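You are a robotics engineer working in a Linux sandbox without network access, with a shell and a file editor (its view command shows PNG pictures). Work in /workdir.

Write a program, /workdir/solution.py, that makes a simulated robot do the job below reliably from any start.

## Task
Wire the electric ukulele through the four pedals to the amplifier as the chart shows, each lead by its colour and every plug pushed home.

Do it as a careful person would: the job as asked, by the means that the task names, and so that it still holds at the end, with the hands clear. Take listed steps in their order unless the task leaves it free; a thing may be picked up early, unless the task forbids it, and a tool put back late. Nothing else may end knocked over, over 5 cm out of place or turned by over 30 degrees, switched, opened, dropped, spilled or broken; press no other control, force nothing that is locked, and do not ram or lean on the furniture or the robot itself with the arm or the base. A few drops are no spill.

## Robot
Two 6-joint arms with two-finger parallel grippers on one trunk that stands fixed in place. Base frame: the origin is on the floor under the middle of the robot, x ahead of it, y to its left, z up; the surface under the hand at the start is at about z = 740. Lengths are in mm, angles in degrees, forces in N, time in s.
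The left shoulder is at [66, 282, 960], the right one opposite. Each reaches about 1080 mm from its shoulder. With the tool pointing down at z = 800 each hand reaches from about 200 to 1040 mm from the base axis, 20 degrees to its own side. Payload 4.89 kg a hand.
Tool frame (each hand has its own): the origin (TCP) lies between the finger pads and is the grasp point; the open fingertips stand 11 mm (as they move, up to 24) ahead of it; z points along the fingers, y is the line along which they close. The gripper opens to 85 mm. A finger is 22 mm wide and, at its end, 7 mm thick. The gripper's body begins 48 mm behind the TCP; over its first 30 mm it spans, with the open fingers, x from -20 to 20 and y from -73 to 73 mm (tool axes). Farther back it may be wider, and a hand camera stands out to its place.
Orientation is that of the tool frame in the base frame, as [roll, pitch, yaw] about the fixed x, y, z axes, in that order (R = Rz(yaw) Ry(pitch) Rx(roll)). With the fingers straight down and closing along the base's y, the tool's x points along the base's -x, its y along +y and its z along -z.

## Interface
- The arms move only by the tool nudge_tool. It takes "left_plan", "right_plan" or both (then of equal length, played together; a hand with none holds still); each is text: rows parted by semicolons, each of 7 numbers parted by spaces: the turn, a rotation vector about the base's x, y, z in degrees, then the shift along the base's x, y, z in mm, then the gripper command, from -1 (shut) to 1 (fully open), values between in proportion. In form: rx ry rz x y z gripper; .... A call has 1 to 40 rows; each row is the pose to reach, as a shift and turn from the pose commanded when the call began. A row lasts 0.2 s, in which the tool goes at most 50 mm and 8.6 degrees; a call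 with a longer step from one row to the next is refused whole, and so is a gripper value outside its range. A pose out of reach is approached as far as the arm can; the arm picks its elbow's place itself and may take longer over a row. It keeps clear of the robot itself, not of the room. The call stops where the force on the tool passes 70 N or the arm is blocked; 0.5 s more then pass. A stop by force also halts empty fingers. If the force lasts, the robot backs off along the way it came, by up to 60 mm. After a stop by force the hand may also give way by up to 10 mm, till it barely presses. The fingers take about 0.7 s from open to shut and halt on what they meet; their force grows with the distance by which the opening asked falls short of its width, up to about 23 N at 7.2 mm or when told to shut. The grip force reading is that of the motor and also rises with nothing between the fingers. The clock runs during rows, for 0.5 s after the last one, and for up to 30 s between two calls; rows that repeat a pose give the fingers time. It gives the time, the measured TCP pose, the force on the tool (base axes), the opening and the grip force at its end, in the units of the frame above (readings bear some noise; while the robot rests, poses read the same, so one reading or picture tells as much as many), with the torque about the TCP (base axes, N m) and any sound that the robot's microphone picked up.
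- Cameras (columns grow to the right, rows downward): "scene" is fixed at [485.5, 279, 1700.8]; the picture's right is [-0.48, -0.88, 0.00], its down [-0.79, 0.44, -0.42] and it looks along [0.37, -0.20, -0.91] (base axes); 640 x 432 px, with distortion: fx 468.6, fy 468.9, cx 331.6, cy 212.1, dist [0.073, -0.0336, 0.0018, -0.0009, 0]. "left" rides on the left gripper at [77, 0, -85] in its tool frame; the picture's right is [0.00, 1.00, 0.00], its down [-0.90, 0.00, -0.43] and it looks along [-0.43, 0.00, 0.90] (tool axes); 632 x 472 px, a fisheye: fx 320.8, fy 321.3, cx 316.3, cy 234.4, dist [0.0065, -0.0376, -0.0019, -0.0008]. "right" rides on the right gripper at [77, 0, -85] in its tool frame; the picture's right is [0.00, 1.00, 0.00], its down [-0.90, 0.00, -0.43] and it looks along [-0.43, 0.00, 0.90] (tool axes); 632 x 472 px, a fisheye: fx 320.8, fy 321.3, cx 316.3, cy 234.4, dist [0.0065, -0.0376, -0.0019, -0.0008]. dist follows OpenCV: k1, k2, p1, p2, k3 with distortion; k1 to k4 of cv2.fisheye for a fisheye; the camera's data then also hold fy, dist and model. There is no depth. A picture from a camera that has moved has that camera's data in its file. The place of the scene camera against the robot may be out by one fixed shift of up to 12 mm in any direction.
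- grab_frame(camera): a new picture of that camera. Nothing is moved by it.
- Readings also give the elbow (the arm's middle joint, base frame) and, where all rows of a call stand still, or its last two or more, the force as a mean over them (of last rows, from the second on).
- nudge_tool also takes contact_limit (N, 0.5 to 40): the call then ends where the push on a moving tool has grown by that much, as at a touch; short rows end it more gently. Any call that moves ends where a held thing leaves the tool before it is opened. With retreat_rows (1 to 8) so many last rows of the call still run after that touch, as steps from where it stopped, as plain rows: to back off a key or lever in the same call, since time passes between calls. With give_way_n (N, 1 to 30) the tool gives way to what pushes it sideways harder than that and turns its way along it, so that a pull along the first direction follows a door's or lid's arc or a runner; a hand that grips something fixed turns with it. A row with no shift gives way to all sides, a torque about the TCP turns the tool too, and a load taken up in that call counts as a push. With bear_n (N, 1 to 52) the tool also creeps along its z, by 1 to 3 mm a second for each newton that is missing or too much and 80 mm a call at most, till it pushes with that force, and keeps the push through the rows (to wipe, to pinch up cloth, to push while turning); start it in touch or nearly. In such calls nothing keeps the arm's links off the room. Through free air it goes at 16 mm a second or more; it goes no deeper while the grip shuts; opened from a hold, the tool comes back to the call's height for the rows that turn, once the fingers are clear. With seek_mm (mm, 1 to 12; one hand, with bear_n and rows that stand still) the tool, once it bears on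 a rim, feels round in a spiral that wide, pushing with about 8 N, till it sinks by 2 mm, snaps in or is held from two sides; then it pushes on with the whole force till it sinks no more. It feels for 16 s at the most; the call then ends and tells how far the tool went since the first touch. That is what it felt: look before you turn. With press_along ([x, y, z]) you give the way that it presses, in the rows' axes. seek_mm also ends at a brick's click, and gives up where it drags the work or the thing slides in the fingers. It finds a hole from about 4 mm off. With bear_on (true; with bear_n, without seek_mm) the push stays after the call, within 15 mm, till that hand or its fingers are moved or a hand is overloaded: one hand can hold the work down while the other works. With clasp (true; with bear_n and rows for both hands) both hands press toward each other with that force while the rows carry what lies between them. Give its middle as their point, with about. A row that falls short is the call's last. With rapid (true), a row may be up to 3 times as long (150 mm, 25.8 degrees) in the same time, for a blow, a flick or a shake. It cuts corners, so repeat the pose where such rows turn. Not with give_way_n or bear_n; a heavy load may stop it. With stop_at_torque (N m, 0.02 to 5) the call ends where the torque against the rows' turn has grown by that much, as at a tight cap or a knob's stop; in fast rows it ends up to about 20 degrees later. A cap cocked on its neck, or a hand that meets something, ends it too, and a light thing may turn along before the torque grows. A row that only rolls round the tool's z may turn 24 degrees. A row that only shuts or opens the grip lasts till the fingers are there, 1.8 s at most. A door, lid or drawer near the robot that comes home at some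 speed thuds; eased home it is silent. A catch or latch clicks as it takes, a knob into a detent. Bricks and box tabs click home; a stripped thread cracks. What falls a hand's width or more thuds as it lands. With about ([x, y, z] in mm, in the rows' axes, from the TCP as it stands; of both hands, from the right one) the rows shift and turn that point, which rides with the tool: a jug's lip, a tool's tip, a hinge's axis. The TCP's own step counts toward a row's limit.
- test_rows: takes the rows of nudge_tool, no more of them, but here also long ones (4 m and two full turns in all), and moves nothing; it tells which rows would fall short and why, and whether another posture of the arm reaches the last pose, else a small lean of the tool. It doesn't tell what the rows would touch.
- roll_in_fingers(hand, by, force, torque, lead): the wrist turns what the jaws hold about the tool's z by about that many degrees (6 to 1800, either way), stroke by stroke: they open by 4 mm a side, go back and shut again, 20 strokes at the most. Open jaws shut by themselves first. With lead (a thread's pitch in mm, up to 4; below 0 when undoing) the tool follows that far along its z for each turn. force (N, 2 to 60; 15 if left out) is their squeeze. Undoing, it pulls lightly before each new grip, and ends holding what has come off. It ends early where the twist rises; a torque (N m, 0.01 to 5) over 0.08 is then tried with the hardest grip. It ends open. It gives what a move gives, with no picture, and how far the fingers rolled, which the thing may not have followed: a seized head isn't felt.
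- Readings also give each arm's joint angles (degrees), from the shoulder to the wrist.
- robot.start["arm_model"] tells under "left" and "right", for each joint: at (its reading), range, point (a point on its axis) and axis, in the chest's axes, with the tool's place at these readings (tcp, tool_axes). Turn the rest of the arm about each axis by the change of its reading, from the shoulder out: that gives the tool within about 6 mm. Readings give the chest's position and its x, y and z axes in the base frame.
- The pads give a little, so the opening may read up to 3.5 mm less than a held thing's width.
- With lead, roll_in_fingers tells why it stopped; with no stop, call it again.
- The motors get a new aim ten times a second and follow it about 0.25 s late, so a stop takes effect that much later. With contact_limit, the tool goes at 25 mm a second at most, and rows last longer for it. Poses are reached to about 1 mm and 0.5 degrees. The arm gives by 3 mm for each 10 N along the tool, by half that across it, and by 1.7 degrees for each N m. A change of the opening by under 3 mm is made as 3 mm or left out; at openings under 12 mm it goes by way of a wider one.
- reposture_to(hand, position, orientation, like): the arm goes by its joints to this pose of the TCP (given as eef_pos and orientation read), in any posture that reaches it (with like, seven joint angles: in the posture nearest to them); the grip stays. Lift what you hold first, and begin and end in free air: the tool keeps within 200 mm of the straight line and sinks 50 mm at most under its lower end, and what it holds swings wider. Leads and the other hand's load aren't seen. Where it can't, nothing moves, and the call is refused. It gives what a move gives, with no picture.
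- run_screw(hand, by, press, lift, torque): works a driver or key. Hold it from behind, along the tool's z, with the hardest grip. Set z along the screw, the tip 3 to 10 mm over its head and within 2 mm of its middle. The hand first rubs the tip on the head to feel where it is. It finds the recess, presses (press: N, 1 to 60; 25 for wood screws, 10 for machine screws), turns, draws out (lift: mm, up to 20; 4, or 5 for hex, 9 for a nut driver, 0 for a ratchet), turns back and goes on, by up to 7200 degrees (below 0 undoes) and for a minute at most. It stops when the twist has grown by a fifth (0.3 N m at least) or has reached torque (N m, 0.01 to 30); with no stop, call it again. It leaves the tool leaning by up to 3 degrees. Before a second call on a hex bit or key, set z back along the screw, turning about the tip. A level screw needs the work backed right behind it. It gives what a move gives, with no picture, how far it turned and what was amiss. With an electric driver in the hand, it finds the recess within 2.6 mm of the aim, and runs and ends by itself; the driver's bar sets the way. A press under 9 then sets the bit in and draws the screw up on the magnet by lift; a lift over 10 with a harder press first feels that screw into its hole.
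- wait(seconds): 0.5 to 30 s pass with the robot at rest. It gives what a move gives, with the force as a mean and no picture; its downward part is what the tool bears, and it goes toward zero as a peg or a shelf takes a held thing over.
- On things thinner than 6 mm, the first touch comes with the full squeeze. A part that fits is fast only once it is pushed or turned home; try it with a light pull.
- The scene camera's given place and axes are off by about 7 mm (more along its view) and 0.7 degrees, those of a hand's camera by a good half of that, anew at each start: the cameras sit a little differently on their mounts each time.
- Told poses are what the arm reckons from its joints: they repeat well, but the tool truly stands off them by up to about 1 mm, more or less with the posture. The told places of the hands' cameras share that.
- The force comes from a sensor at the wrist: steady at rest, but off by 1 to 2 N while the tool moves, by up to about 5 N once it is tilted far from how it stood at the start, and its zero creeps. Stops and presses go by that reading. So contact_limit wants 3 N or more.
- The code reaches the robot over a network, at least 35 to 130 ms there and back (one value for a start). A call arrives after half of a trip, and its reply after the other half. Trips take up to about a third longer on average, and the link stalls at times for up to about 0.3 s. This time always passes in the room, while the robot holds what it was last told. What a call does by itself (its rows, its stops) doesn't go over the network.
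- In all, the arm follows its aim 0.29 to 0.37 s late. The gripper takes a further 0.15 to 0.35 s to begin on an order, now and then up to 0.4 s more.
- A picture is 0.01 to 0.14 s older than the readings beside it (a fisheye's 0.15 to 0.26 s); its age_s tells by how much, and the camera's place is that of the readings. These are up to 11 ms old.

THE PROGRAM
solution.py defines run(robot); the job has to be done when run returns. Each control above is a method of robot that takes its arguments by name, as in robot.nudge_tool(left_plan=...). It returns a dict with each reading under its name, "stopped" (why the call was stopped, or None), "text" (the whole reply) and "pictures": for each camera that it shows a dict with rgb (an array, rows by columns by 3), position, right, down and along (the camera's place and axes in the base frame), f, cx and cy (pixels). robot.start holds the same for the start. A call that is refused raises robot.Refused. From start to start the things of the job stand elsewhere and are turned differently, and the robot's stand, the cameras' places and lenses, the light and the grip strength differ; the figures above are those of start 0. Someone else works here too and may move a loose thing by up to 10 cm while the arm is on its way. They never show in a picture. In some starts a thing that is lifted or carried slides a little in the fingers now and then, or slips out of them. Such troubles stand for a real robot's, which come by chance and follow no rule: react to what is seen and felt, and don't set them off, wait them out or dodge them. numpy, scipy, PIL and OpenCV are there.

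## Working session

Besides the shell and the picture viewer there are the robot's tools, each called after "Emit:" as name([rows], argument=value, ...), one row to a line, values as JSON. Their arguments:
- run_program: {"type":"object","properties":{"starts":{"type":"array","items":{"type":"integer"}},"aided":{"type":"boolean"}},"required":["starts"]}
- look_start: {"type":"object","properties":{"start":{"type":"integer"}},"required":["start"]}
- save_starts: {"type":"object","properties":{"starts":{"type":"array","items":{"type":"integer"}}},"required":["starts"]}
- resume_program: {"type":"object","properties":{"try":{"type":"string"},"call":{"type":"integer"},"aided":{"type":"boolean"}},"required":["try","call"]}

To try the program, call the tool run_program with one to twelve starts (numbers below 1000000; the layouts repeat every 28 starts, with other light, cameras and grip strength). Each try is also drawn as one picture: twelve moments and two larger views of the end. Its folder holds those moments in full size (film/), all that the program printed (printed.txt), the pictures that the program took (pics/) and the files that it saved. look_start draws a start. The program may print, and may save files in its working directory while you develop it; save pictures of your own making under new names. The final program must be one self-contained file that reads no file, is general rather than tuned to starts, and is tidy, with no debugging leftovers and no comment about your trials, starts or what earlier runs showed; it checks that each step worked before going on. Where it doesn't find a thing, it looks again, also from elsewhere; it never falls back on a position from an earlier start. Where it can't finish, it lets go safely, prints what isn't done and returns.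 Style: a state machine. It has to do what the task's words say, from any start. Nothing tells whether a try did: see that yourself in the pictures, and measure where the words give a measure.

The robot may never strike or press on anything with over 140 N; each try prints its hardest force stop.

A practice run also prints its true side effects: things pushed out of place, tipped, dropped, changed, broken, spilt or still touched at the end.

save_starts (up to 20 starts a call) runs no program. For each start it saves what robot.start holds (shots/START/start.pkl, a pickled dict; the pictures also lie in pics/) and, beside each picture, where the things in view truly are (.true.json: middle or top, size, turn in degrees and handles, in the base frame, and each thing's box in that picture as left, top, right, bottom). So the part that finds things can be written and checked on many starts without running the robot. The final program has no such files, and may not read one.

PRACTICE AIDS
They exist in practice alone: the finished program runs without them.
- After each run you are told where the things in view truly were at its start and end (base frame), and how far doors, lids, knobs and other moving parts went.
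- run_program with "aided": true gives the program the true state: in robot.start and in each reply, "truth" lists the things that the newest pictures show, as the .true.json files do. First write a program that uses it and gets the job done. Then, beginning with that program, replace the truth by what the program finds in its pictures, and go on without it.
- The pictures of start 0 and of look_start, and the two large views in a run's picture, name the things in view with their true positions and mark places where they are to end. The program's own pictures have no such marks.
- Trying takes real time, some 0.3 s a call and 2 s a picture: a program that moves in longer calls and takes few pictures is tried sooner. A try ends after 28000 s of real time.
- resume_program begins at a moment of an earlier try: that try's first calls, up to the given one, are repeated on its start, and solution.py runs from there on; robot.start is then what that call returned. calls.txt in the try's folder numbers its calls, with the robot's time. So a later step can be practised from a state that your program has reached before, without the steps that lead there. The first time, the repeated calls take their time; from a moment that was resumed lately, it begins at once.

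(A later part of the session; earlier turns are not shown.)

```bash
cd /workdir; cat src/60_job.py
```

```text
# ----------------------------------------------------------------------------------------- the job

GRASP = Plug(np.array([4.0, 0.0, 16.5]), np.array([cos(50), 0.0, sin(50)]))
HANG_Z, HANG_DROP, HANG_OFFSET = 970.0, 335.0, 55.0
TAKE_AZIMUTH = 140.0
NARROW, WIDE = 28.0, 44.0
SETBACKS_ALLOWED = 8


@dataclass
class Socket:
    device: str
    point: np.ndarray
    filled: bool = False


@dataclass
class Lead:
    """A lead and its two sockets, by the hand that serves each."""
    colour: str
    sockets: dict
    setbacks: int = 0

    @property
    def wired(self):
        return all(socket.filled for socket in self.sockets.values())


class Job:
    """The state machine: each state is a method that does one step and returns the next state."""

    def __init__(self, robot):
        self.rig = Rig(robot)
        self.plan = Planner(self.rig)
        self.leads, self.lead = [], None
        self.held = dict.fromkeys(HANDS)
        self.ready = dict.fromkeys(HANDS, False)
        self.station = None
        self.missed = []

    def run(self):
        state = self.survey
        while state:
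            try:
                state = state()
            except Setback as setback:
                state = self.recover(setback)

    def recover(self, setback):
        print("setback:", setback)
        if self.lead is None:
            return None
        self.lead.setbacks += 1
        return self.decide if self.lead.setbacks < 3 else None

    # -- looking

    def views_from(self, hand, poses):
        """Pictures from those of the poses that the hand can get to."""
        for pose in poses:
            if self.plan.route(hand, pose) is not None:
                self.plan.travel(hand, pose)
                yield self.rig.look(hand)

    def search(self, hand, poses, find):
        """Looks from one pose after another until find succeeds on the pictures so far."""
        views, failure = [], Setback(f"the {hand} hand has no place to look from")
        for view in self.views_from(hand, poses):
            views.append(view)
            try:
                return find(views)
            except Setback as setback:
                failure = setback
        raise failure

    def survey(self):
        rig, plan = self.rig, self.plan
        overviews, chart_views = [], []
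        for hand in HANDS:
            plan.travel(OTHER[hand], HOME[OTHER[hand]])
            plan.travel(hand, Pose(np.array([760.0, SIDE[hand] * 130, 1020]), DOWN))
            view = rig.look(hand)
            table = view.sample(view.raw, patch((860, SIDE[hand] * 90, TABLE_Z), 110, 5))
            rig.gain[hand] = 100 / np.median(table, axis=(0, 1))
            view.rebalance(rig.gain[hand])
            overviews.append(view)
            chart_views += self.views_from(hand, [Pose(np.array([720.0, SIDE[hand] * 100, 1020]), leaning(180, 55))])
        points = {(colour, i): point for colour in PEDALS for i, point in enumerate(find_pedal(overviews, colour))}
        middle = np.mean(list(points.values()), axis=0)
        views = list(overviews)
        for hand in HANDS[::-1]:
            plan.travel(OTHER[hand], HOME[OTHER[hand]])
            side = SIDE[hand]
            target = middle + side * 60 * Y
            views += self.views_from(hand, [facing(target, leaning(azimuth, lean), 230) for azimuth, lean in (
                (180, 0), (180 + side * 70, 0), (180 + side * 35, 25), (180, 35), (side * 125, 35), (side * 110, 0))])
        sightings = []
        for view, (key, point) in itertools.product(views, points.items()):
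            if norm(view.eye.p - point) < 380 and unit(view.eye.p - point)[2] > 0.55:
                marks = [mark for mark, _ in socket_marks(view, point, 10) if face_tint(view, mark, key[0]) > 0.3]
                sightings += [(view, key, view.project(mark)) for mark in marks[:1]]
        points, _ = adjust_cameras(rig, sightings, points)
        for view in chart_views:
            view.remount(rig.mount[view.hand])
        rows, plan.solid["chart"] = read_chart(chart_views)
        inputs, outputs = {}, {}
        for colour in PEDALS:
            left, right = points[colour, 0], points[colour, 1]
            inputs[colour], outputs[colour] = sorted((left, right), key=lambda point: word_width(views, point))
            yaw = angle_of(right[0] - left[0], left[1] - right[1])
            plan.solid[colour] = Box.standing((left + right) / 2 - 29 * heading(yaw), yaw, PEDAL_SIZE, TABLE_Z)
        outputs[UKULELE] = self.locate(UKULELE, middle + 330 * Y)
        inputs[AMPLIFIER] = self.locate(AMPLIFIER, middle - 330 * Y)
        for source, colour, sink in rows:
            ends = sorted([Socket(source, outputs[source]), Socket(sink, inputs[sink])], key=lambda end: -end.point[1])
            self.leads.append(Lead(colour, dict(zip(HANDS, ends))))
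        self.station = np.array([min(middle[0] + 115, 860), 0, HANG_Z])
        return self.choose

    def locate(self, device, near):
        """Finds the socket of the ukulele or the amplifier, which stand loose, and notes the room they take."""
        hand = "left" if near[1] > 0 else "right"
        level = np.r_[near[:2], 810.0]
        poses = [facing(level + shift, leaning(azimuth, 0), 280) for shift, azimuth in (
            (0, 180), (70 * X, 160), (SIDE[hand] * 120 * Y, 200), (-70 * X, 180), (-SIDE[hand] * 100 * Y, 180))]
        point, self.plan.solid[device] = self.search(hand, poses, lambda views: LOOSE[device](views[-1], near))
        return point

    # -- deciding

    def choose(self):
        """Takes on the next lead of the chart."""
        waiting = [lead for lead in self.leads if not lead.wired and lead.setbacks <= SETBACKS_ALLOWED]
        if not waiting:
            return self.finish
        self.lead, self.missed = waiting[0], []
        return self.decide

    def decide(self):
        """Picks the step that follows from what is held and what is plugged in."""
        if self.lead.wired:
            return self.choose
        for hand in HANDS:
            if self.held[hand] and not self.has_barrel(hand):
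                self.ready[hand] = False
                if self.rig.opening(hand) < 2 or self.held[OTHER[hand]]:
                    self.let_go(hand, WIDE)
        holders = [hand for hand in HANDS if self.held[hand]]
        seated = [hand for hand in HANDS if self.lead.sockets[hand].filled]
        if seated:
            return self.insert if self.ready[OTHER[seated[0]]] else self.unplug
        if len(holders) == 2:
            return self.insert if all(self.ready.values()) else self.dangle
        return self.take if holders else self.pick_up

    # -- holding

    def has_barrel(self, hand):
        return abs(self.rig.opening(hand) - 2 * BARREL_RADIUS) < 2.5

    def close_on(self, hand, plug):
        """Shuts the fingers on a plug's barrel, which they bring into their middle."""
        held = plug.into(self.rig.measured(hand))
        self.rig.grip(hand, 0)
        if not self.has_barrel(hand):
            self.let_go(hand, NARROW)
            raise Setback(f"the {hand} hand has missed the plug")
        self.held[hand] = Plug(held.centre * [1, 0, 1], unit(held.axis * [1, 0, 1]))

    def let_go(self, hand, opening):
        self.held[hand], self.ready[hand] = None, False
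        self.rig.grip(hand, opening)
        self.rig.line(hand, self.rig.aim[hand].backed(60), pace=12)

    def check_hold(self, hand):
        """Looks whether the plug still sits in the fingers as it did; gives the picture."""
        view = self.rig.look(hand)
        seen, quality = find_held(view, self.lead.colour, self.held[hand])
        print('   hold', hand, round(self.rig.opening(hand), 1), (seen.centre - self.held[hand].centre).round(1), (seen.tip - self.held[hand].tip).round(1), quality.round(2))
        return view

    def upright(self, hand, centre, azimuth=None):
        """The pose in which a hand holds its plug pin down at a point."""
        held = self.held[hand] if self.ready[hand] else GRASP
        return holding(held, Plug(centre, -Z), SIDE[hand] * TAKE_AZIMUTH if azimuth is None else azimuth)

    def aloft(self, hand):
        """The pose from which the other plug of the held lead hangs at the station."""
        R = turn(Z, -SIDE[hand] * 35) @ turn(X, SIDE[hand] * 150) @ leaning(180, 90)
        held = self.held[hand]
        return Pose(self.station + HANG_DROP * Z - R @ (held.centre - HANG_OFFSET * held.axis), R)

    def midway(self, hand, spread):
        """A pose halfway between upright and aloft, where the hands pass each other."""
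        way = straight([self.upright(hand, self.station)], [self.aloft(hand)])[0]
        return Pose(self.station + [-30, SIDE[hand] * spread, 190], way.R[len(way.R) // 2])

    # -- getting both plugs into the hands

    def pinches(self, plug, hands):
        """Ways to pinch a lying plug's barrel from above as (merit, hand, pose), the best first."""
        options = []
        for hand, lean in itertools.product(hands, (0, -12, 12, 24, 36)):
            R = leaning(angle_of(plug.axis[1], plug.axis[0]), lean)
            foot = np.r_[plug.centre[:2], max(plug.centre[2] - BARREL_RADIUS, TABLE_Z) + 2]
            pose = Pose(foot - FINGERTIP * R[:, 2] + FINGER_HALF_WIDTH * sin(abs(lean)) * Z, R)
            way = straight([pose], [pose.shifted(110 * Z)])[0]
            firm, soft = (self.plan.gap(hand, way, opening=NARROW, pads=False, cables=cables, beside=HOME[OTHER[hand]])
                          for cables in (False, True))
            if firm > 4:
                merit = min(firm, 15) + min(soft, 10) / 2 - abs(lean) / 4 + SIDE[hand] * plug.centre[1] / 50
                options.append((merit - 30 * sum(norm(plug.centre - place) < 15 for place in self.missed), hand, pose))
        return sorted(options, key=lambda option: -option[0])

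    def pick_up(self):
        """Picks the lead up by the barrel of either plug."""
        rig, plan, colour = self.rig, self.plan, self.lead.colour
        options = []
        for hand in sorted(HANDS, key=lambda hand: -rig.aim[hand].p[0]):
            plan.travel(OTHER[hand], HOME[OTHER[hand]])
            rig.asked[hand] = FULL_OPENING
            middle = np.array([self.station[0] + 20, SIDE[hand] * 130, TABLE_Z])
            for view in self.views_from(hand, [facing(middle, leaning(180, 15), 330)]):
                for plug in find_lying([view], colour, middle, 330, plan.hidden):
                    options += [option + (plug,) for option in self.pinches(plug, HANDS)[:1]]
            if len(options) > 1:
                break
        if not options:
            raise Setback(f"no {colour} plug is seen where a hand can take it")
        _, hand, pose, plug = max(options, key=lambda option: option[0])
        self.missed.append(plug.centre)
        plan.travel(OTHER[hand], HOME[OTHER[hand]])
        rig.asked[hand] = NARROW
        for move, height in ((plan.travel, 110), (rig.line, 30)):
            move(hand, pose.shifted(height * Z))
            plugs = find_lying([rig.look(hand)], colour, plug.centre, 22, plan.hidden)
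            options = self.pinches(plugs[0], [hand]) if plugs else []
            if not options:
                raise Setback(f"the {colour} plug is no longer where it lay")
            plug, pose = plugs[0], options[0][2]
        rig.line(hand, pose.shifted(18 * Z))
        rig.line(hand, pose, pace=5, guard=8)
        self.close_on(hand, plug)
        rig.line(hand, pose.shifted(110 * Z), pace=12)
        return self.decide

    def raise_lead(self, hand):
        """Lifts the held plug, first straight up, until the other one hangs at the station."""
        rig, plan = self.rig, self.plan
        start, goal = rig.aim[hand], self.aloft(hand)
        if norm(start.p - goal.p) < 10:
            return
        plan.travel(OTHER[hand], HOME[OTHER[hand]])
        high = goal.shifted((np.clip(start.p[1], -300, 300) - goal.p[1]) * Y)
        low = high.shifted(min(max(start.p[2], 1060) - high.p[2], 0) * Z)
        path = Pose.joined([rig.arms[hand].swing(start, low)] + straight([low], [high]) + straight([high], [goal]))
        print('   raise gap', round(plan.gap(hand, path)))
        stopped = rig.follow({hand: path}, pace=15)
        if stopped:
            raise Setback(stopped)

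    def take(self):
        """Lets the free plug hang from one hand and takes it with the other, ready to be pushed in."""
        rig, plan, colour = self.rig, self.plan, self.lead.colour
        holder = "left" if self.held["left"] else "right"
        hand = OTHER[holder]
        side = SIDE[hand]
        self.raise_lead(holder)
        rig.asked[hand] = WIDE
        poses = [facing(self.station, leaning(side * azimuth, lean), 230)
                 for azimuth, lean in ((135, 35), (90, 35), (115, 50), (150, 25))]
        plan.travel(hand, poses[0])
        view = rig.look(hand)
        for _ in range(12):
            rig.wait(2.8)
            before, view = view, rig.look(hand)
            if not stirred(before, view):
                break
        rough = self.search(hand, poses[1:], lambda views: find_hanging([view] + views, colour, self.station))
        poses = [holding(GRASP, rough, side * azimuth).backed(60) for azimuth in (90, TAKE_AZIMUTH)]
        views = list(self.views_from(hand, poses))
        plug = PlugFit(views, colour).refine(rough, COARSE + FINE)
        print('   moved', len(views), (plug.tip - rough.tip).round(1), plug.centre.round(1), plug.axis.round(3))
        if len(views) < 2 or norm(plug.centre - rough.centre) > 6:
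            raise Setback(f"the {colour} plug does not hang still")
        rig.line(hand, holding(GRASP, plug, side * TAKE_AZIMUTH), pace=12)
        self.close_on(hand, PlugFit(views + [rig.look(hand)], colour).refine(plug, FINE))
        print('   held', self.held[hand].centre.round(1), self.held[hand].axis.round(3))
        self.ready[hand] = True
        self.check_hold(hand)
        return self.decide

    def dangle(self):
        """Lets go of a plug that is not held well, so that it hangs from the other hand."""
        hand = "right" if self.ready["left"] else "left"
        holder = OTHER[hand]
        last = {hand: self.upright(hand, self.station + 25 * heading(SIDE[hand] * TAKE_AZIMUTH) + 30 * Z),
                holder: self.aloft(holder)}
        self.plan.carry([{h: self.midway(h, spread) for h in HANDS}, last] for spread in (95, 120))
        self.let_go(hand, WIDE)
        return self.decide

    # -- plugging in

    def approach_azimuth(self, hand, socket):
        """The side on which the wrist has most room while the hand pushes a plug into a socket."""
        scores = {}
        for azimuth in SIDE[hand] * np.arange(110, 211, 10):
            seated = self.upright(hand, socket.point + BARREL_HALF * Z, azimuth)
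            way = straight([seated], [seated.shifted(130 * Z)])[0]
            firm, soft = (self.plan.gap(hand, way, opening=NARROW, pads=False, cables=cables,
                                        beside=HOME[OTHER[hand]].shifted(-200 * X)) for cables in (False, True))
            scores[azimuth] = 3 * min(firm, 10) + min(soft, 8) - abs(abs(azimuth) - 155) / 10
        return max(scores, key=scores.get)

    def insert(self):
        """Pushes one plug home; a pedal's socket comes before that of a thing that stands loose."""
        rig, plan, sockets = self.rig, self.plan, self.lead.sockets
        hand = min((hand for hand in HANDS if not sockets[hand].filled), key=lambda hand: sockets[hand].device in LOOSE)
        other, socket = OTHER[hand], sockets[hand]
        azimuth = self.approach_azimuth(hand, socket)

        def over(height):
            return self.upright(hand, socket.point + (BARREL_HALF + PIN_LENGTH + height) * Z, azimuth)

        if self.held[other]:
            aside = socket.point + SIDE[other] * 170 * Y + 40 * X
            aside[2] = max(socket.point[2], sockets[other].point[2])
            pair = {h: self.upright(h, self.station + [0, SIDE[h] * 85, 50]) for h in HANDS}
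            stages = [pair]
            top = max(HANDS, key=lambda h: rig.aim[h].p[2])
            if rig.aim[top].p[2] > HANG_Z + 250:
                stages.insert(0, {top: self.midway(top, 100), OTHER[top]: pair[OTHER[top]]})
            plan.carry(stages + [{hand: over(130), other: self.upright(other, aside + 175 * Z, SIDE[other] * a)}] for a in (140, 120, 160))
            self.check_hold(hand)
            a = angle_of(rig.aim[other].R[1, 0], rig.aim[other].R[0, 0])
            plan.carry([[{hand: over(20), other: self.upright(other, aside + 135 * Z, a)}]])
        else:
            if socket.device in LOOSE:
                plan.carry([[{hand: over(110).shifted(70 * heading(azimuth)), other: rig.aim[other]}]])
                point, plan.solid[socket.device] = LOOSE[socket.device](self.check_hold(hand), socket.point)
                print('   relocated', (point - socket.point).round(1))
                socket.point = point
                azimuth = self.approach_azimuth(hand, socket)
            plan.carry([[{hand: over(70), other: rig.aim[other]}]])
            self.check_hold(hand)
            rig.line(hand, over(20))
        view = self.check_hold(hand)
        marks = socket_marks(view, socket.point, 6)
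        print('   marks', [((mark - socket.point).round(1), round(score, 2)) for mark, score in marks])
        if marks and marks[0][1] > 0.7:
            socket.point = marks[0][0]
        rig.line(hand, over(4), pace=8)
        miss = socket.point + 4 * Z - self.held[hand].out_of(rig.measured(hand)).tip
        rig.line(hand, rig.aim[hand].shifted(miss))
        for force, seek in ((24, 4), (30, 1), (36, 1)):
            rig.stay(hand, 4, bear_n=force, seek_mm=seek, press_along=[0, 0, -1])
            depth = socket.point[2] - self.held[hand].out_of(rig.measured(hand)).tip[2]
            print('   pushed', self.lead.colour, hand, azimuth, 'miss', miss.round(1), 'depth', depth.round(1), rig.reading.get("heard"), (rig.measured(hand).p - over(-30).p).round(1), [v for k, v in rig.reading.items() if 'first touch' in k])
            if rig.reading.get("heard") or depth < 8:
                break
        if depth < PIN_LENGTH - 2.5:
            rig.look(hand)
            rig.line(hand, over(20), pace=5)
            raise Setback("not home")
        socket.filled = True
        self.let_go(hand, NARROW)
        rig.line(hand, rig.aim[hand].shifted([-30, 0, 70]))
        key = (self.lead.colour, hand)
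        plan.solid[key] = Box.standing(socket.point, 0, (14, 14, 42), socket.point[2])
        plan.travel(hand, HOME[hand])
        plan.cables[key] = Box.standing(socket.point - SIDE[hand] * 20 * Y, 0, (30, 60, 75), socket.point[2])
        if self.lead.wired:
            middle = (socket.point + sockets[other].point) / 2
            list(self.views_from(hand, [facing(middle, leaning(180, 10), 300)]))
        return self.decide

    def unplug(self):
        raise Setback("unplug")

    def finish(self):
        for hand in HANDS:
            self.plan.travel(hand, HOME[hand])
        return None


def run(robot):
    Job(robot).run()
```

```bash
cd /workdir; cat src/40_plugs.py src/50_plan.py
```

```text
# ------------------------------------------------------------------------------------------- plugs

BARREL_RADIUS, BARREL_HALF, PIN_RADIUS, PIN_LENGTH, BOOT_LENGTH = 7.0, 14.0, 3.0, 30.0, 10.0


@dataclass
class Plug:
    """The middle of a plug's barrel and the direction of its pin."""
    centre: np.ndarray
    axis: np.ndarray

    @property
    def tip(self):
        return self.centre + (BARREL_HALF + PIN_LENGTH) * self.axis

    def out_of(self, pose):
        return Plug(pose.out(self.centre), pose.R @ self.axis)

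    def into(self, pose):
        return Plug(pose.into(self.centre), self.axis @ pose.R)


def holding(held, plug, azimuth):
    """The tool pose that puts a held plug (tool frame) where plug is, with the wrist toward an azimuth."""
    def frame(axis, side):
        side = normal_part(side, axis)
        return np.stack([axis, side, np.cross(axis, side)], -1)

    R = frame(plug.axis, heading(azimuth)) @ frame(held.axis, -Z).T
    return Pose(plug.centre - R @ held.centre, R)


def outline_model():
    """Rows of a plug's outline: along, across, depth seen from behind and from the front, normal, weight."""
    rows = []
    for side in (-1, 1):
        rows += [(along, side * BARREL_RADIUS, 0, 0, 0, side, 1.0) for along in np.linspace(-12, 12, 9)]
        rows += [(along, side * PIN_RADIUS, 0, 0, 0, side, 0.7) for along in np.linspace(21, 40, 6)]
        rows += [(along, side * across, 0, 0, 0, side, 1.0) for along, across in ((-18, 3.6), (-20, 3.3), (-22, 3.0))]
        for across in (1.5, 3.5, 5.0):
            depth = np.sqrt(6.7 ** 2 - across ** 2)
            rows.append((BARREL_HALF, side * across, -depth, depth, 1, 0, 1.5))
        rows += [(-BARREL_HALF, side * 5.2, 4.2, -4.2, -1, 0, 1.5), (-BARREL_HALF, side * 1.5, -3.7, -6.5, -1, 0, 1.5)]
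    rows += [(-BARREL_HALF - BOOT_LENGTH, 0, -2, -2.5, -1, 0, 1.0), (BARREL_HALF + PIN_LENGTH, 0, 0, 0, 1, 0, 1.0)]
    return np.array(rows)


OUTLINE = outline_model()
BARREL_SPOTS = grid([-7, 0, 7], [-3.5, 0, 3.5], [0]).reshape(-1, 3)
BOOT_SPOTS = np.array([(-17, 0, 0), (-19, -1.5, 0), (-19, 1.5, 0), (-21, 0, 0)], float)
FLANK_SPOTS = np.vstack([grid([-8, 0, 8], [-12, 12], [0]), grid([24, 31, 38], [-6.5, 6.5], [0])]).reshape(-1, 3)
COARSE = (2.0, 2.0, 2.0, 1.5, 1.5, 1.0, 1.0)
FINE = (0.7, 0.7, 0.5, 0.5, 0.35, 0.35, 0.25, 0.25)


def close_to(plug, leeway):
    """A cost for fits that stray from a plug; it decides only what the pictures leave open."""
    return lambda centres, axes: (norm(centres - plug.centre) ** 2 + norm(30 * (axes - plug.axis)) ** 2) / leeway ** 2 / 100


class PlugFit:
    """Fits the outline of a plug of one colour to several pictures."""

    def __init__(self, views, colour, shaded=True):
        self.views, self.layers = views, []
        for view in views:
            rgb = cv2.GaussianBlur(view.rgb, (0, 0), 0.7)
            paint = tint(rgb * (2 if shaded else 1), colour).astype(np.float32)
            self.layers.append((np.sqrt(rgb + 10), paint, ramp(rgb.max(axis=-1), 85, 40)))

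    def evidence(self, centres, axes, spread):
        """For each view and trial plug: outline sharp, barrel painted, boot dark, surroundings painted too."""
        found = []
        for view, (shade, paint, boot) in zip(self.views, self.layers):
            ray = centres - view.eye.p
            across = unit(np.cross(axes, ray))
            basis = np.stack([axes, across, np.cross(across, axes)], -2)
            depth = np.where(dot(axes, ray)[:, None] > 0, OUTLINE[:, 2], OUTLINE[:, 3])
            edge = centres[:, None] + OUTLINE[:, :2] @ basis[:, :2] + depth[..., None] * basis[:, 2:]
            step = OUTLINE[:, 4:6] @ basis[:, :2] * np.maximum(spread, norm(ray) / view.focal[0])[:, None, None]
            jump = norm(view.sample(shade, edge + step) - view.sample(shade, edge - step))
            sharp = (jump / (jump + 2.5)) @ OUTLINE[:, 6] / OUTLINE[:, 6].sum()
            barrel, heel, flank = (centres[:, None] + spots @ basis for spots in (BARREL_SPOTS, BOOT_SPOTS, FLANK_SPOTS))
            mottled = norm(np.diff(view.sample(shade, barrel).reshape(-1, 3, 3, 3), axis=1)).mean(axis=(1, 2))
            found.append((sharp, view.sample(paint, barrel).mean(axis=1) * ramp(mottled, 4, 1.5),
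                          view.sample(boot, heel).mean(axis=1), view.sample(paint, flank).mean(axis=1)))
        return np.array(found)

    def score(self, centres, axes, spread):
        sharp, painted, dark, _ = self.evidence(centres, axes, spread).mean(axis=0)
        return sharp + (0.4 * painted + 0.3 * dark) * min(spread, 1)

    def refine(self, plug, spreads, cost=lambda centres, axes: 0):
        """Climbs to the best fit nearby, with an ever narrower look at the outline."""
        random = np.random.default_rng(0)
        centre, axis = plug.centre, plug.axis
        for spread in spreads:
            centres = centre + random.normal(size=(160, 3)) * spread
            axes = unit(axis + random.normal(size=(160, 3)) * spread / 20)
            best = np.argsort(cost(centres, axes) - self.score(centres, axes, spread))[:12]
            centre, axis = centres[best].mean(axis=0), unit(axes[best].mean(axis=0))
        return Plug(centre, axis)

    def quality(self, plug):
        """The kinds of evidence for one plug, as means over the views."""
        return self.evidence(plug.centre[None], plug.axis[None], 0.8).mean(axis=0)[:, 0]

    def candidates(self, centres, axes, cost):
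        """Fits that start from the best of the trial plugs, well apart, each with its quality."""
        scores = np.concatenate([self.score(centres[i:i + 2000], axes[i:i + 2000], 2.0)
                                 for i in range(0, len(centres), 2000)] or [[]])
        fits = []
        while len(fits) < 8 and (scores > 0.5).any():
            i = scores.argmax()
            plug = self.refine(Plug(centres[i], axes[i]), COARSE + FINE, cost)
            fits.append((plug, self.quality(plug)))
            scores[norm(centres - centres[i]) < 11] = 0
        return sorted(fits, key=lambda fit: -fit[1] @ [1, 0.3, 0.2, 0])


def find_lying(views, colour, middle, reach, hidden):
    """The plugs of a colour that lie on the table within reach of a middle, the clearest first."""
    level = TABLE_Z + BARREL_RADIUS
    points = patch(np.r_[middle[:2], level], reach, 2.5)
    paint = cv2.blur(np.mean([tint(view.sample(view.rgb, points), colour) for view in views], axis=0), (3, 3))
    lumps = paint - cv2.morphologyEx(paint, cv2.MORPH_OPEN, np.ones((15, 15)))
    seeds = points[(lumps > 0.3) & (lumps > 0.8 * maximum_filter(lumps, 7))]
    for view in views:
        seeds = seeds[~hidden(view.eye.p, seeds)]
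    directions = np.array([heading(angle) for angle in range(0, 360, 12)])

    def cost(centres, axes):
        return (np.maximum(level - centres[:, 2], 0) + np.abs(centres[:, 2] - level) / 10) / 30 + axes[:, 2] ** 2 / 2

    plugs = []
    trials = np.repeat(seeds, len(directions), 0), np.tile(directions, (len(seeds), 1))
    for plug, (sharp, painted, dark, spilled) in PlugFit(views, colour, shaded=False).candidates(*trials, cost):
        apart = all(norm(plug.centre - other.centre) > 12 for other in plugs)
        if DEBUG is not None: DEBUG.append((plug, (sharp, painted, dark, spilled)))
        if sharp > 0.33 and painted > 0.5 and dark > 0.2 and spilled < 0.3 and apart:
            plugs.append(plug)
    return plugs[:2]


DEBUG = None


def find_hanging(views, colour, around):
    """The plug that hangs, pin down, somewhere around a point."""
    fit = PlugFit(views, colour)
    span = np.arange(-100, 100, 2.5)
    points = around + grid(span, span, np.arange(-40, 110, 2.5)).reshape(len(span) ** 2, -1, 3)
    dark = np.min([view.sample(cv2.blur(layers[2], (3, 3)), points) for view, layers in zip(views, fit.layers)], axis=0)
    boots = points[(dark > 0.5) & (dark >= maximum_filter(dark, 3) - 0.2)]
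    tilts = unit([-Z] + [tilt * heading(angle) - Z for tilt in (0.17, 0.36) for angle in range(0, 360, 40)])
    axes = np.tile(tilts, (len(boots), 1))
    centres = np.repeat(boots, len(tilts), 0) + (BARREL_HALF + BOOT_LENGTH / 2) * axes
    for view, layers in zip(views, fit.layers):
        painted = layers[1][tuple(np.clip(view.project(centres)[:, ::-1].astype(int), 0, np.array(layers[1].shape) - 1).T)] > 0.2
        centres, axes = centres[painted], axes[painted]
    for plug, (sharp, painted, dark, _) in fit.candidates(centres, axes, lambda centres, axes: (1 + axes[:, 2]) / 4):
        if DEBUG is not None: DEBUG.append((plug, (sharp, painted, dark, _))); continue
        if len(views) > 1 and sharp > 0.3 and painted > 0.4 and dark > 0.4:
            return plug
    raise Setback(f"the hanging {colour} plug is not seen")


def find_held(view, colour, held):
    """The plug between the fingers, in the tool frame, which may have slid or turned since it sat as held."""
    fit = PlugFit([view], colour)
    shifts = grid(np.arange(-12, 13, 2), [0], np.arange(-12, 13, 2)).reshape(-1, 3)
    turned = [turn(Y, angle) @ held.axis for angle in range(-30, 31, 5)]
    centres = view.tool.p + np.tile(held.centre + shifts, (len(turned), 1)) @ view.tool.R.T
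    axes = np.repeat(turned, len(shifts), 0) @ view.tool.R.T
    cost = close_to(held.out_of(view.tool), 6.0)
    i = np.argmax(fit.score(centres, axes, 1.5) - cost(centres, axes))
    plug = fit.refine(Plug(centres[i], axes[i]), COARSE[3:] + FINE, cost)
    return plug.into(view.tool), fit.quality(plug)


def stirred(before, after):
    """Whether anything has moved between two pictures from the same place."""
    change = np.abs(cv2.blur(after.rgb - before.rgb, (5, 5))).max(axis=-1)
    if DEBUG is None: print('   stir', [int((change > t).sum()) for t in (8, 14, 20, 30)])
    return (change > 20).sum() > 25
# ---------------------------------------------------------------------------------------- planning

HOME = {hand: Pose(np.array([600.0, SIDE[hand] * 400, 1080]), DOWN) for hand in HANDS}


def facing(target, R, distance):
    """The tool pose with frame R whose camera has the target a little above its picture's middle."""
    return Pose(target - R @ (np.array([77, 0, -85]) + distance * unit([-0.25, 0, 0.97])), R)


class Planner:
    """Knows what is in the way, and moves the arms round it."""

    def __init__(self, rig):
        self.rig = rig
        self.solid = {"table": Box.standing((1000, 0), 0, (820, 2000, 40), TABLE_Z - 40)}
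        self.cables = {}

    def hidden(self, eye, points):
        """Which of the points an eye cannot see for the chart, a pedal or the amplifier."""
        sight = points[:, None] + np.linspace(0.02, 0.8, 40)[:, None] * (eye - points)[:, None]
        return np.any([self.solid[name].distance(sight).min(axis=-1) < 6
                       for name in PEDALS + (AMPLIFIER, "chart")], axis=0)

    def clearance(self, hand, poses, opening=None, pads=True, cables=True, beside=None):
        """For each of a stack of poses, the gap to the nearest thing; far below zero where out of reach."""
        rig, other = self.rig, OTHER[hand]
        centres, radii = rig.arms[hand].balls(poses, rig.opening(hand) if opening is None else opening)
        if not pads:
            centres, radii = centres[:, PAD_BALLS:], radii[PAD_BALLS:]
        boxes = list(self.solid.values()) + (list(self.cables.values()) if cables else [])
        gaps = [(box.distance(centres) - radii).min(axis=-1) for box in boxes]
        others, other_radii = rig.arms[other].balls(beside or rig.aim[other], rig.opening(other))
        between = norm(centres[:, :, None] - others[..., None, :, :]) - radii[:, None] - other_radii
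        gaps.append(between.min(axis=(1, 2)) - 10)
        return np.where(rig.arms[hand].joints(poses)[1] > 0, np.min(gaps, axis=0), -1000)

    def gap(self, hand, path, **options):
        """The least clearance along a path, which the joints must be able to follow without a jump."""
        joints = self.rig.arms[hand].joints(path)[0]
        smooth = np.abs(np.diff(joints, axis=0)).max(initial=0) < 25
        return self.clearance(hand, path, **options).min() if smooth else -1000

    def route(self, hand, goal):
        """A free way for an empty hand: the direct one if there is, else one over higher or nearer poses."""
        arm, start = self.rig.arms[hand], self.rig.aim[hand]
        ends = self.clearance(hand, Pose.stack([start, goal]))
        if ends[1] < 0:
            return None
        away = np.array([-60, SIDE[hand] * 60, 60])
        exits, entries = ([pose.shifted(60 * Z), pose.backed(70), pose.shifted(away), pose.shifted(2 * away)]
                          for pose in (start, goal))
        options = [[]] + [[via] for via in exits + entries + [HOME[hand]]]
        options += [[a, b] for a, b in zip(exits, entries)] + [[a, HOME[hand], b] for a in exits for b in entries]
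        for vias in options:
            stops = [start] + vias + [goal]
            if (arm.joints(Pose.stack(stops[1:]))[1] > 0).all():
                path = Pose.joined([arm.swing(a, b) for a, b in zip(stops, stops[1:])])
                needed = np.minimum(ends[0] - 3 + 0.2 * norm(path.p - start.p), ends[1] - 3 + 0.2 * norm(path.p - goal.p))
                gaps = self.clearance(hand, path)
                if ((gaps > np.minimum(needed, 20)) | (gaps < -900) & (ends[0] < -900)).all():
                    return path
        return None

    def travel(self, hand, goal):
        if norm(goal.p - self.rig.aim[hand].p) + turn_between(goal.R, self.rig.aim[hand].R) < 1:
            return
        path = self.route(hand, goal)
        if path is None:
            raise Setback(f"the {hand} hand has no free way")
        stopped = self.rig.follow({hand: path})
        if stopped:
            raise Setback(stopped)

    def in_step(self, stages):
        """Straight paths for both hands through stages, each a pose for every hand, and their least clearance."""
        stages = [self.rig.aim] + stages
        legs = [straight([a[hand] for hand in HANDS], [b[hand] for hand in HANDS]) for a, b in zip(stages, stages[1:])]
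        paths = {hand: Pose.joined([leg[i] for leg in legs]) for i, hand in enumerate(HANDS)}
        return paths, min(self.gap(hand, paths[hand], beside=paths[OTHER[hand]], cables=False, pads=False)
                          for hand in HANDS)

    def carry(self, choices, pace=25.0):
        """Moves both hands in step by the first roomy enough of several series of stages."""
        plans = []
        for stages in choices:
            plans.append(self.in_step(stages))
            if plans[-1][1] > 12:
                break
        paths, gap = max(plans, key=lambda plan: plan[1])
        if gap < 0:
            raise Setback("the hands have no free way together")
        stopped = self.rig.follow(paths, pace)
        if stopped:
            raise Setback(stopped)
```

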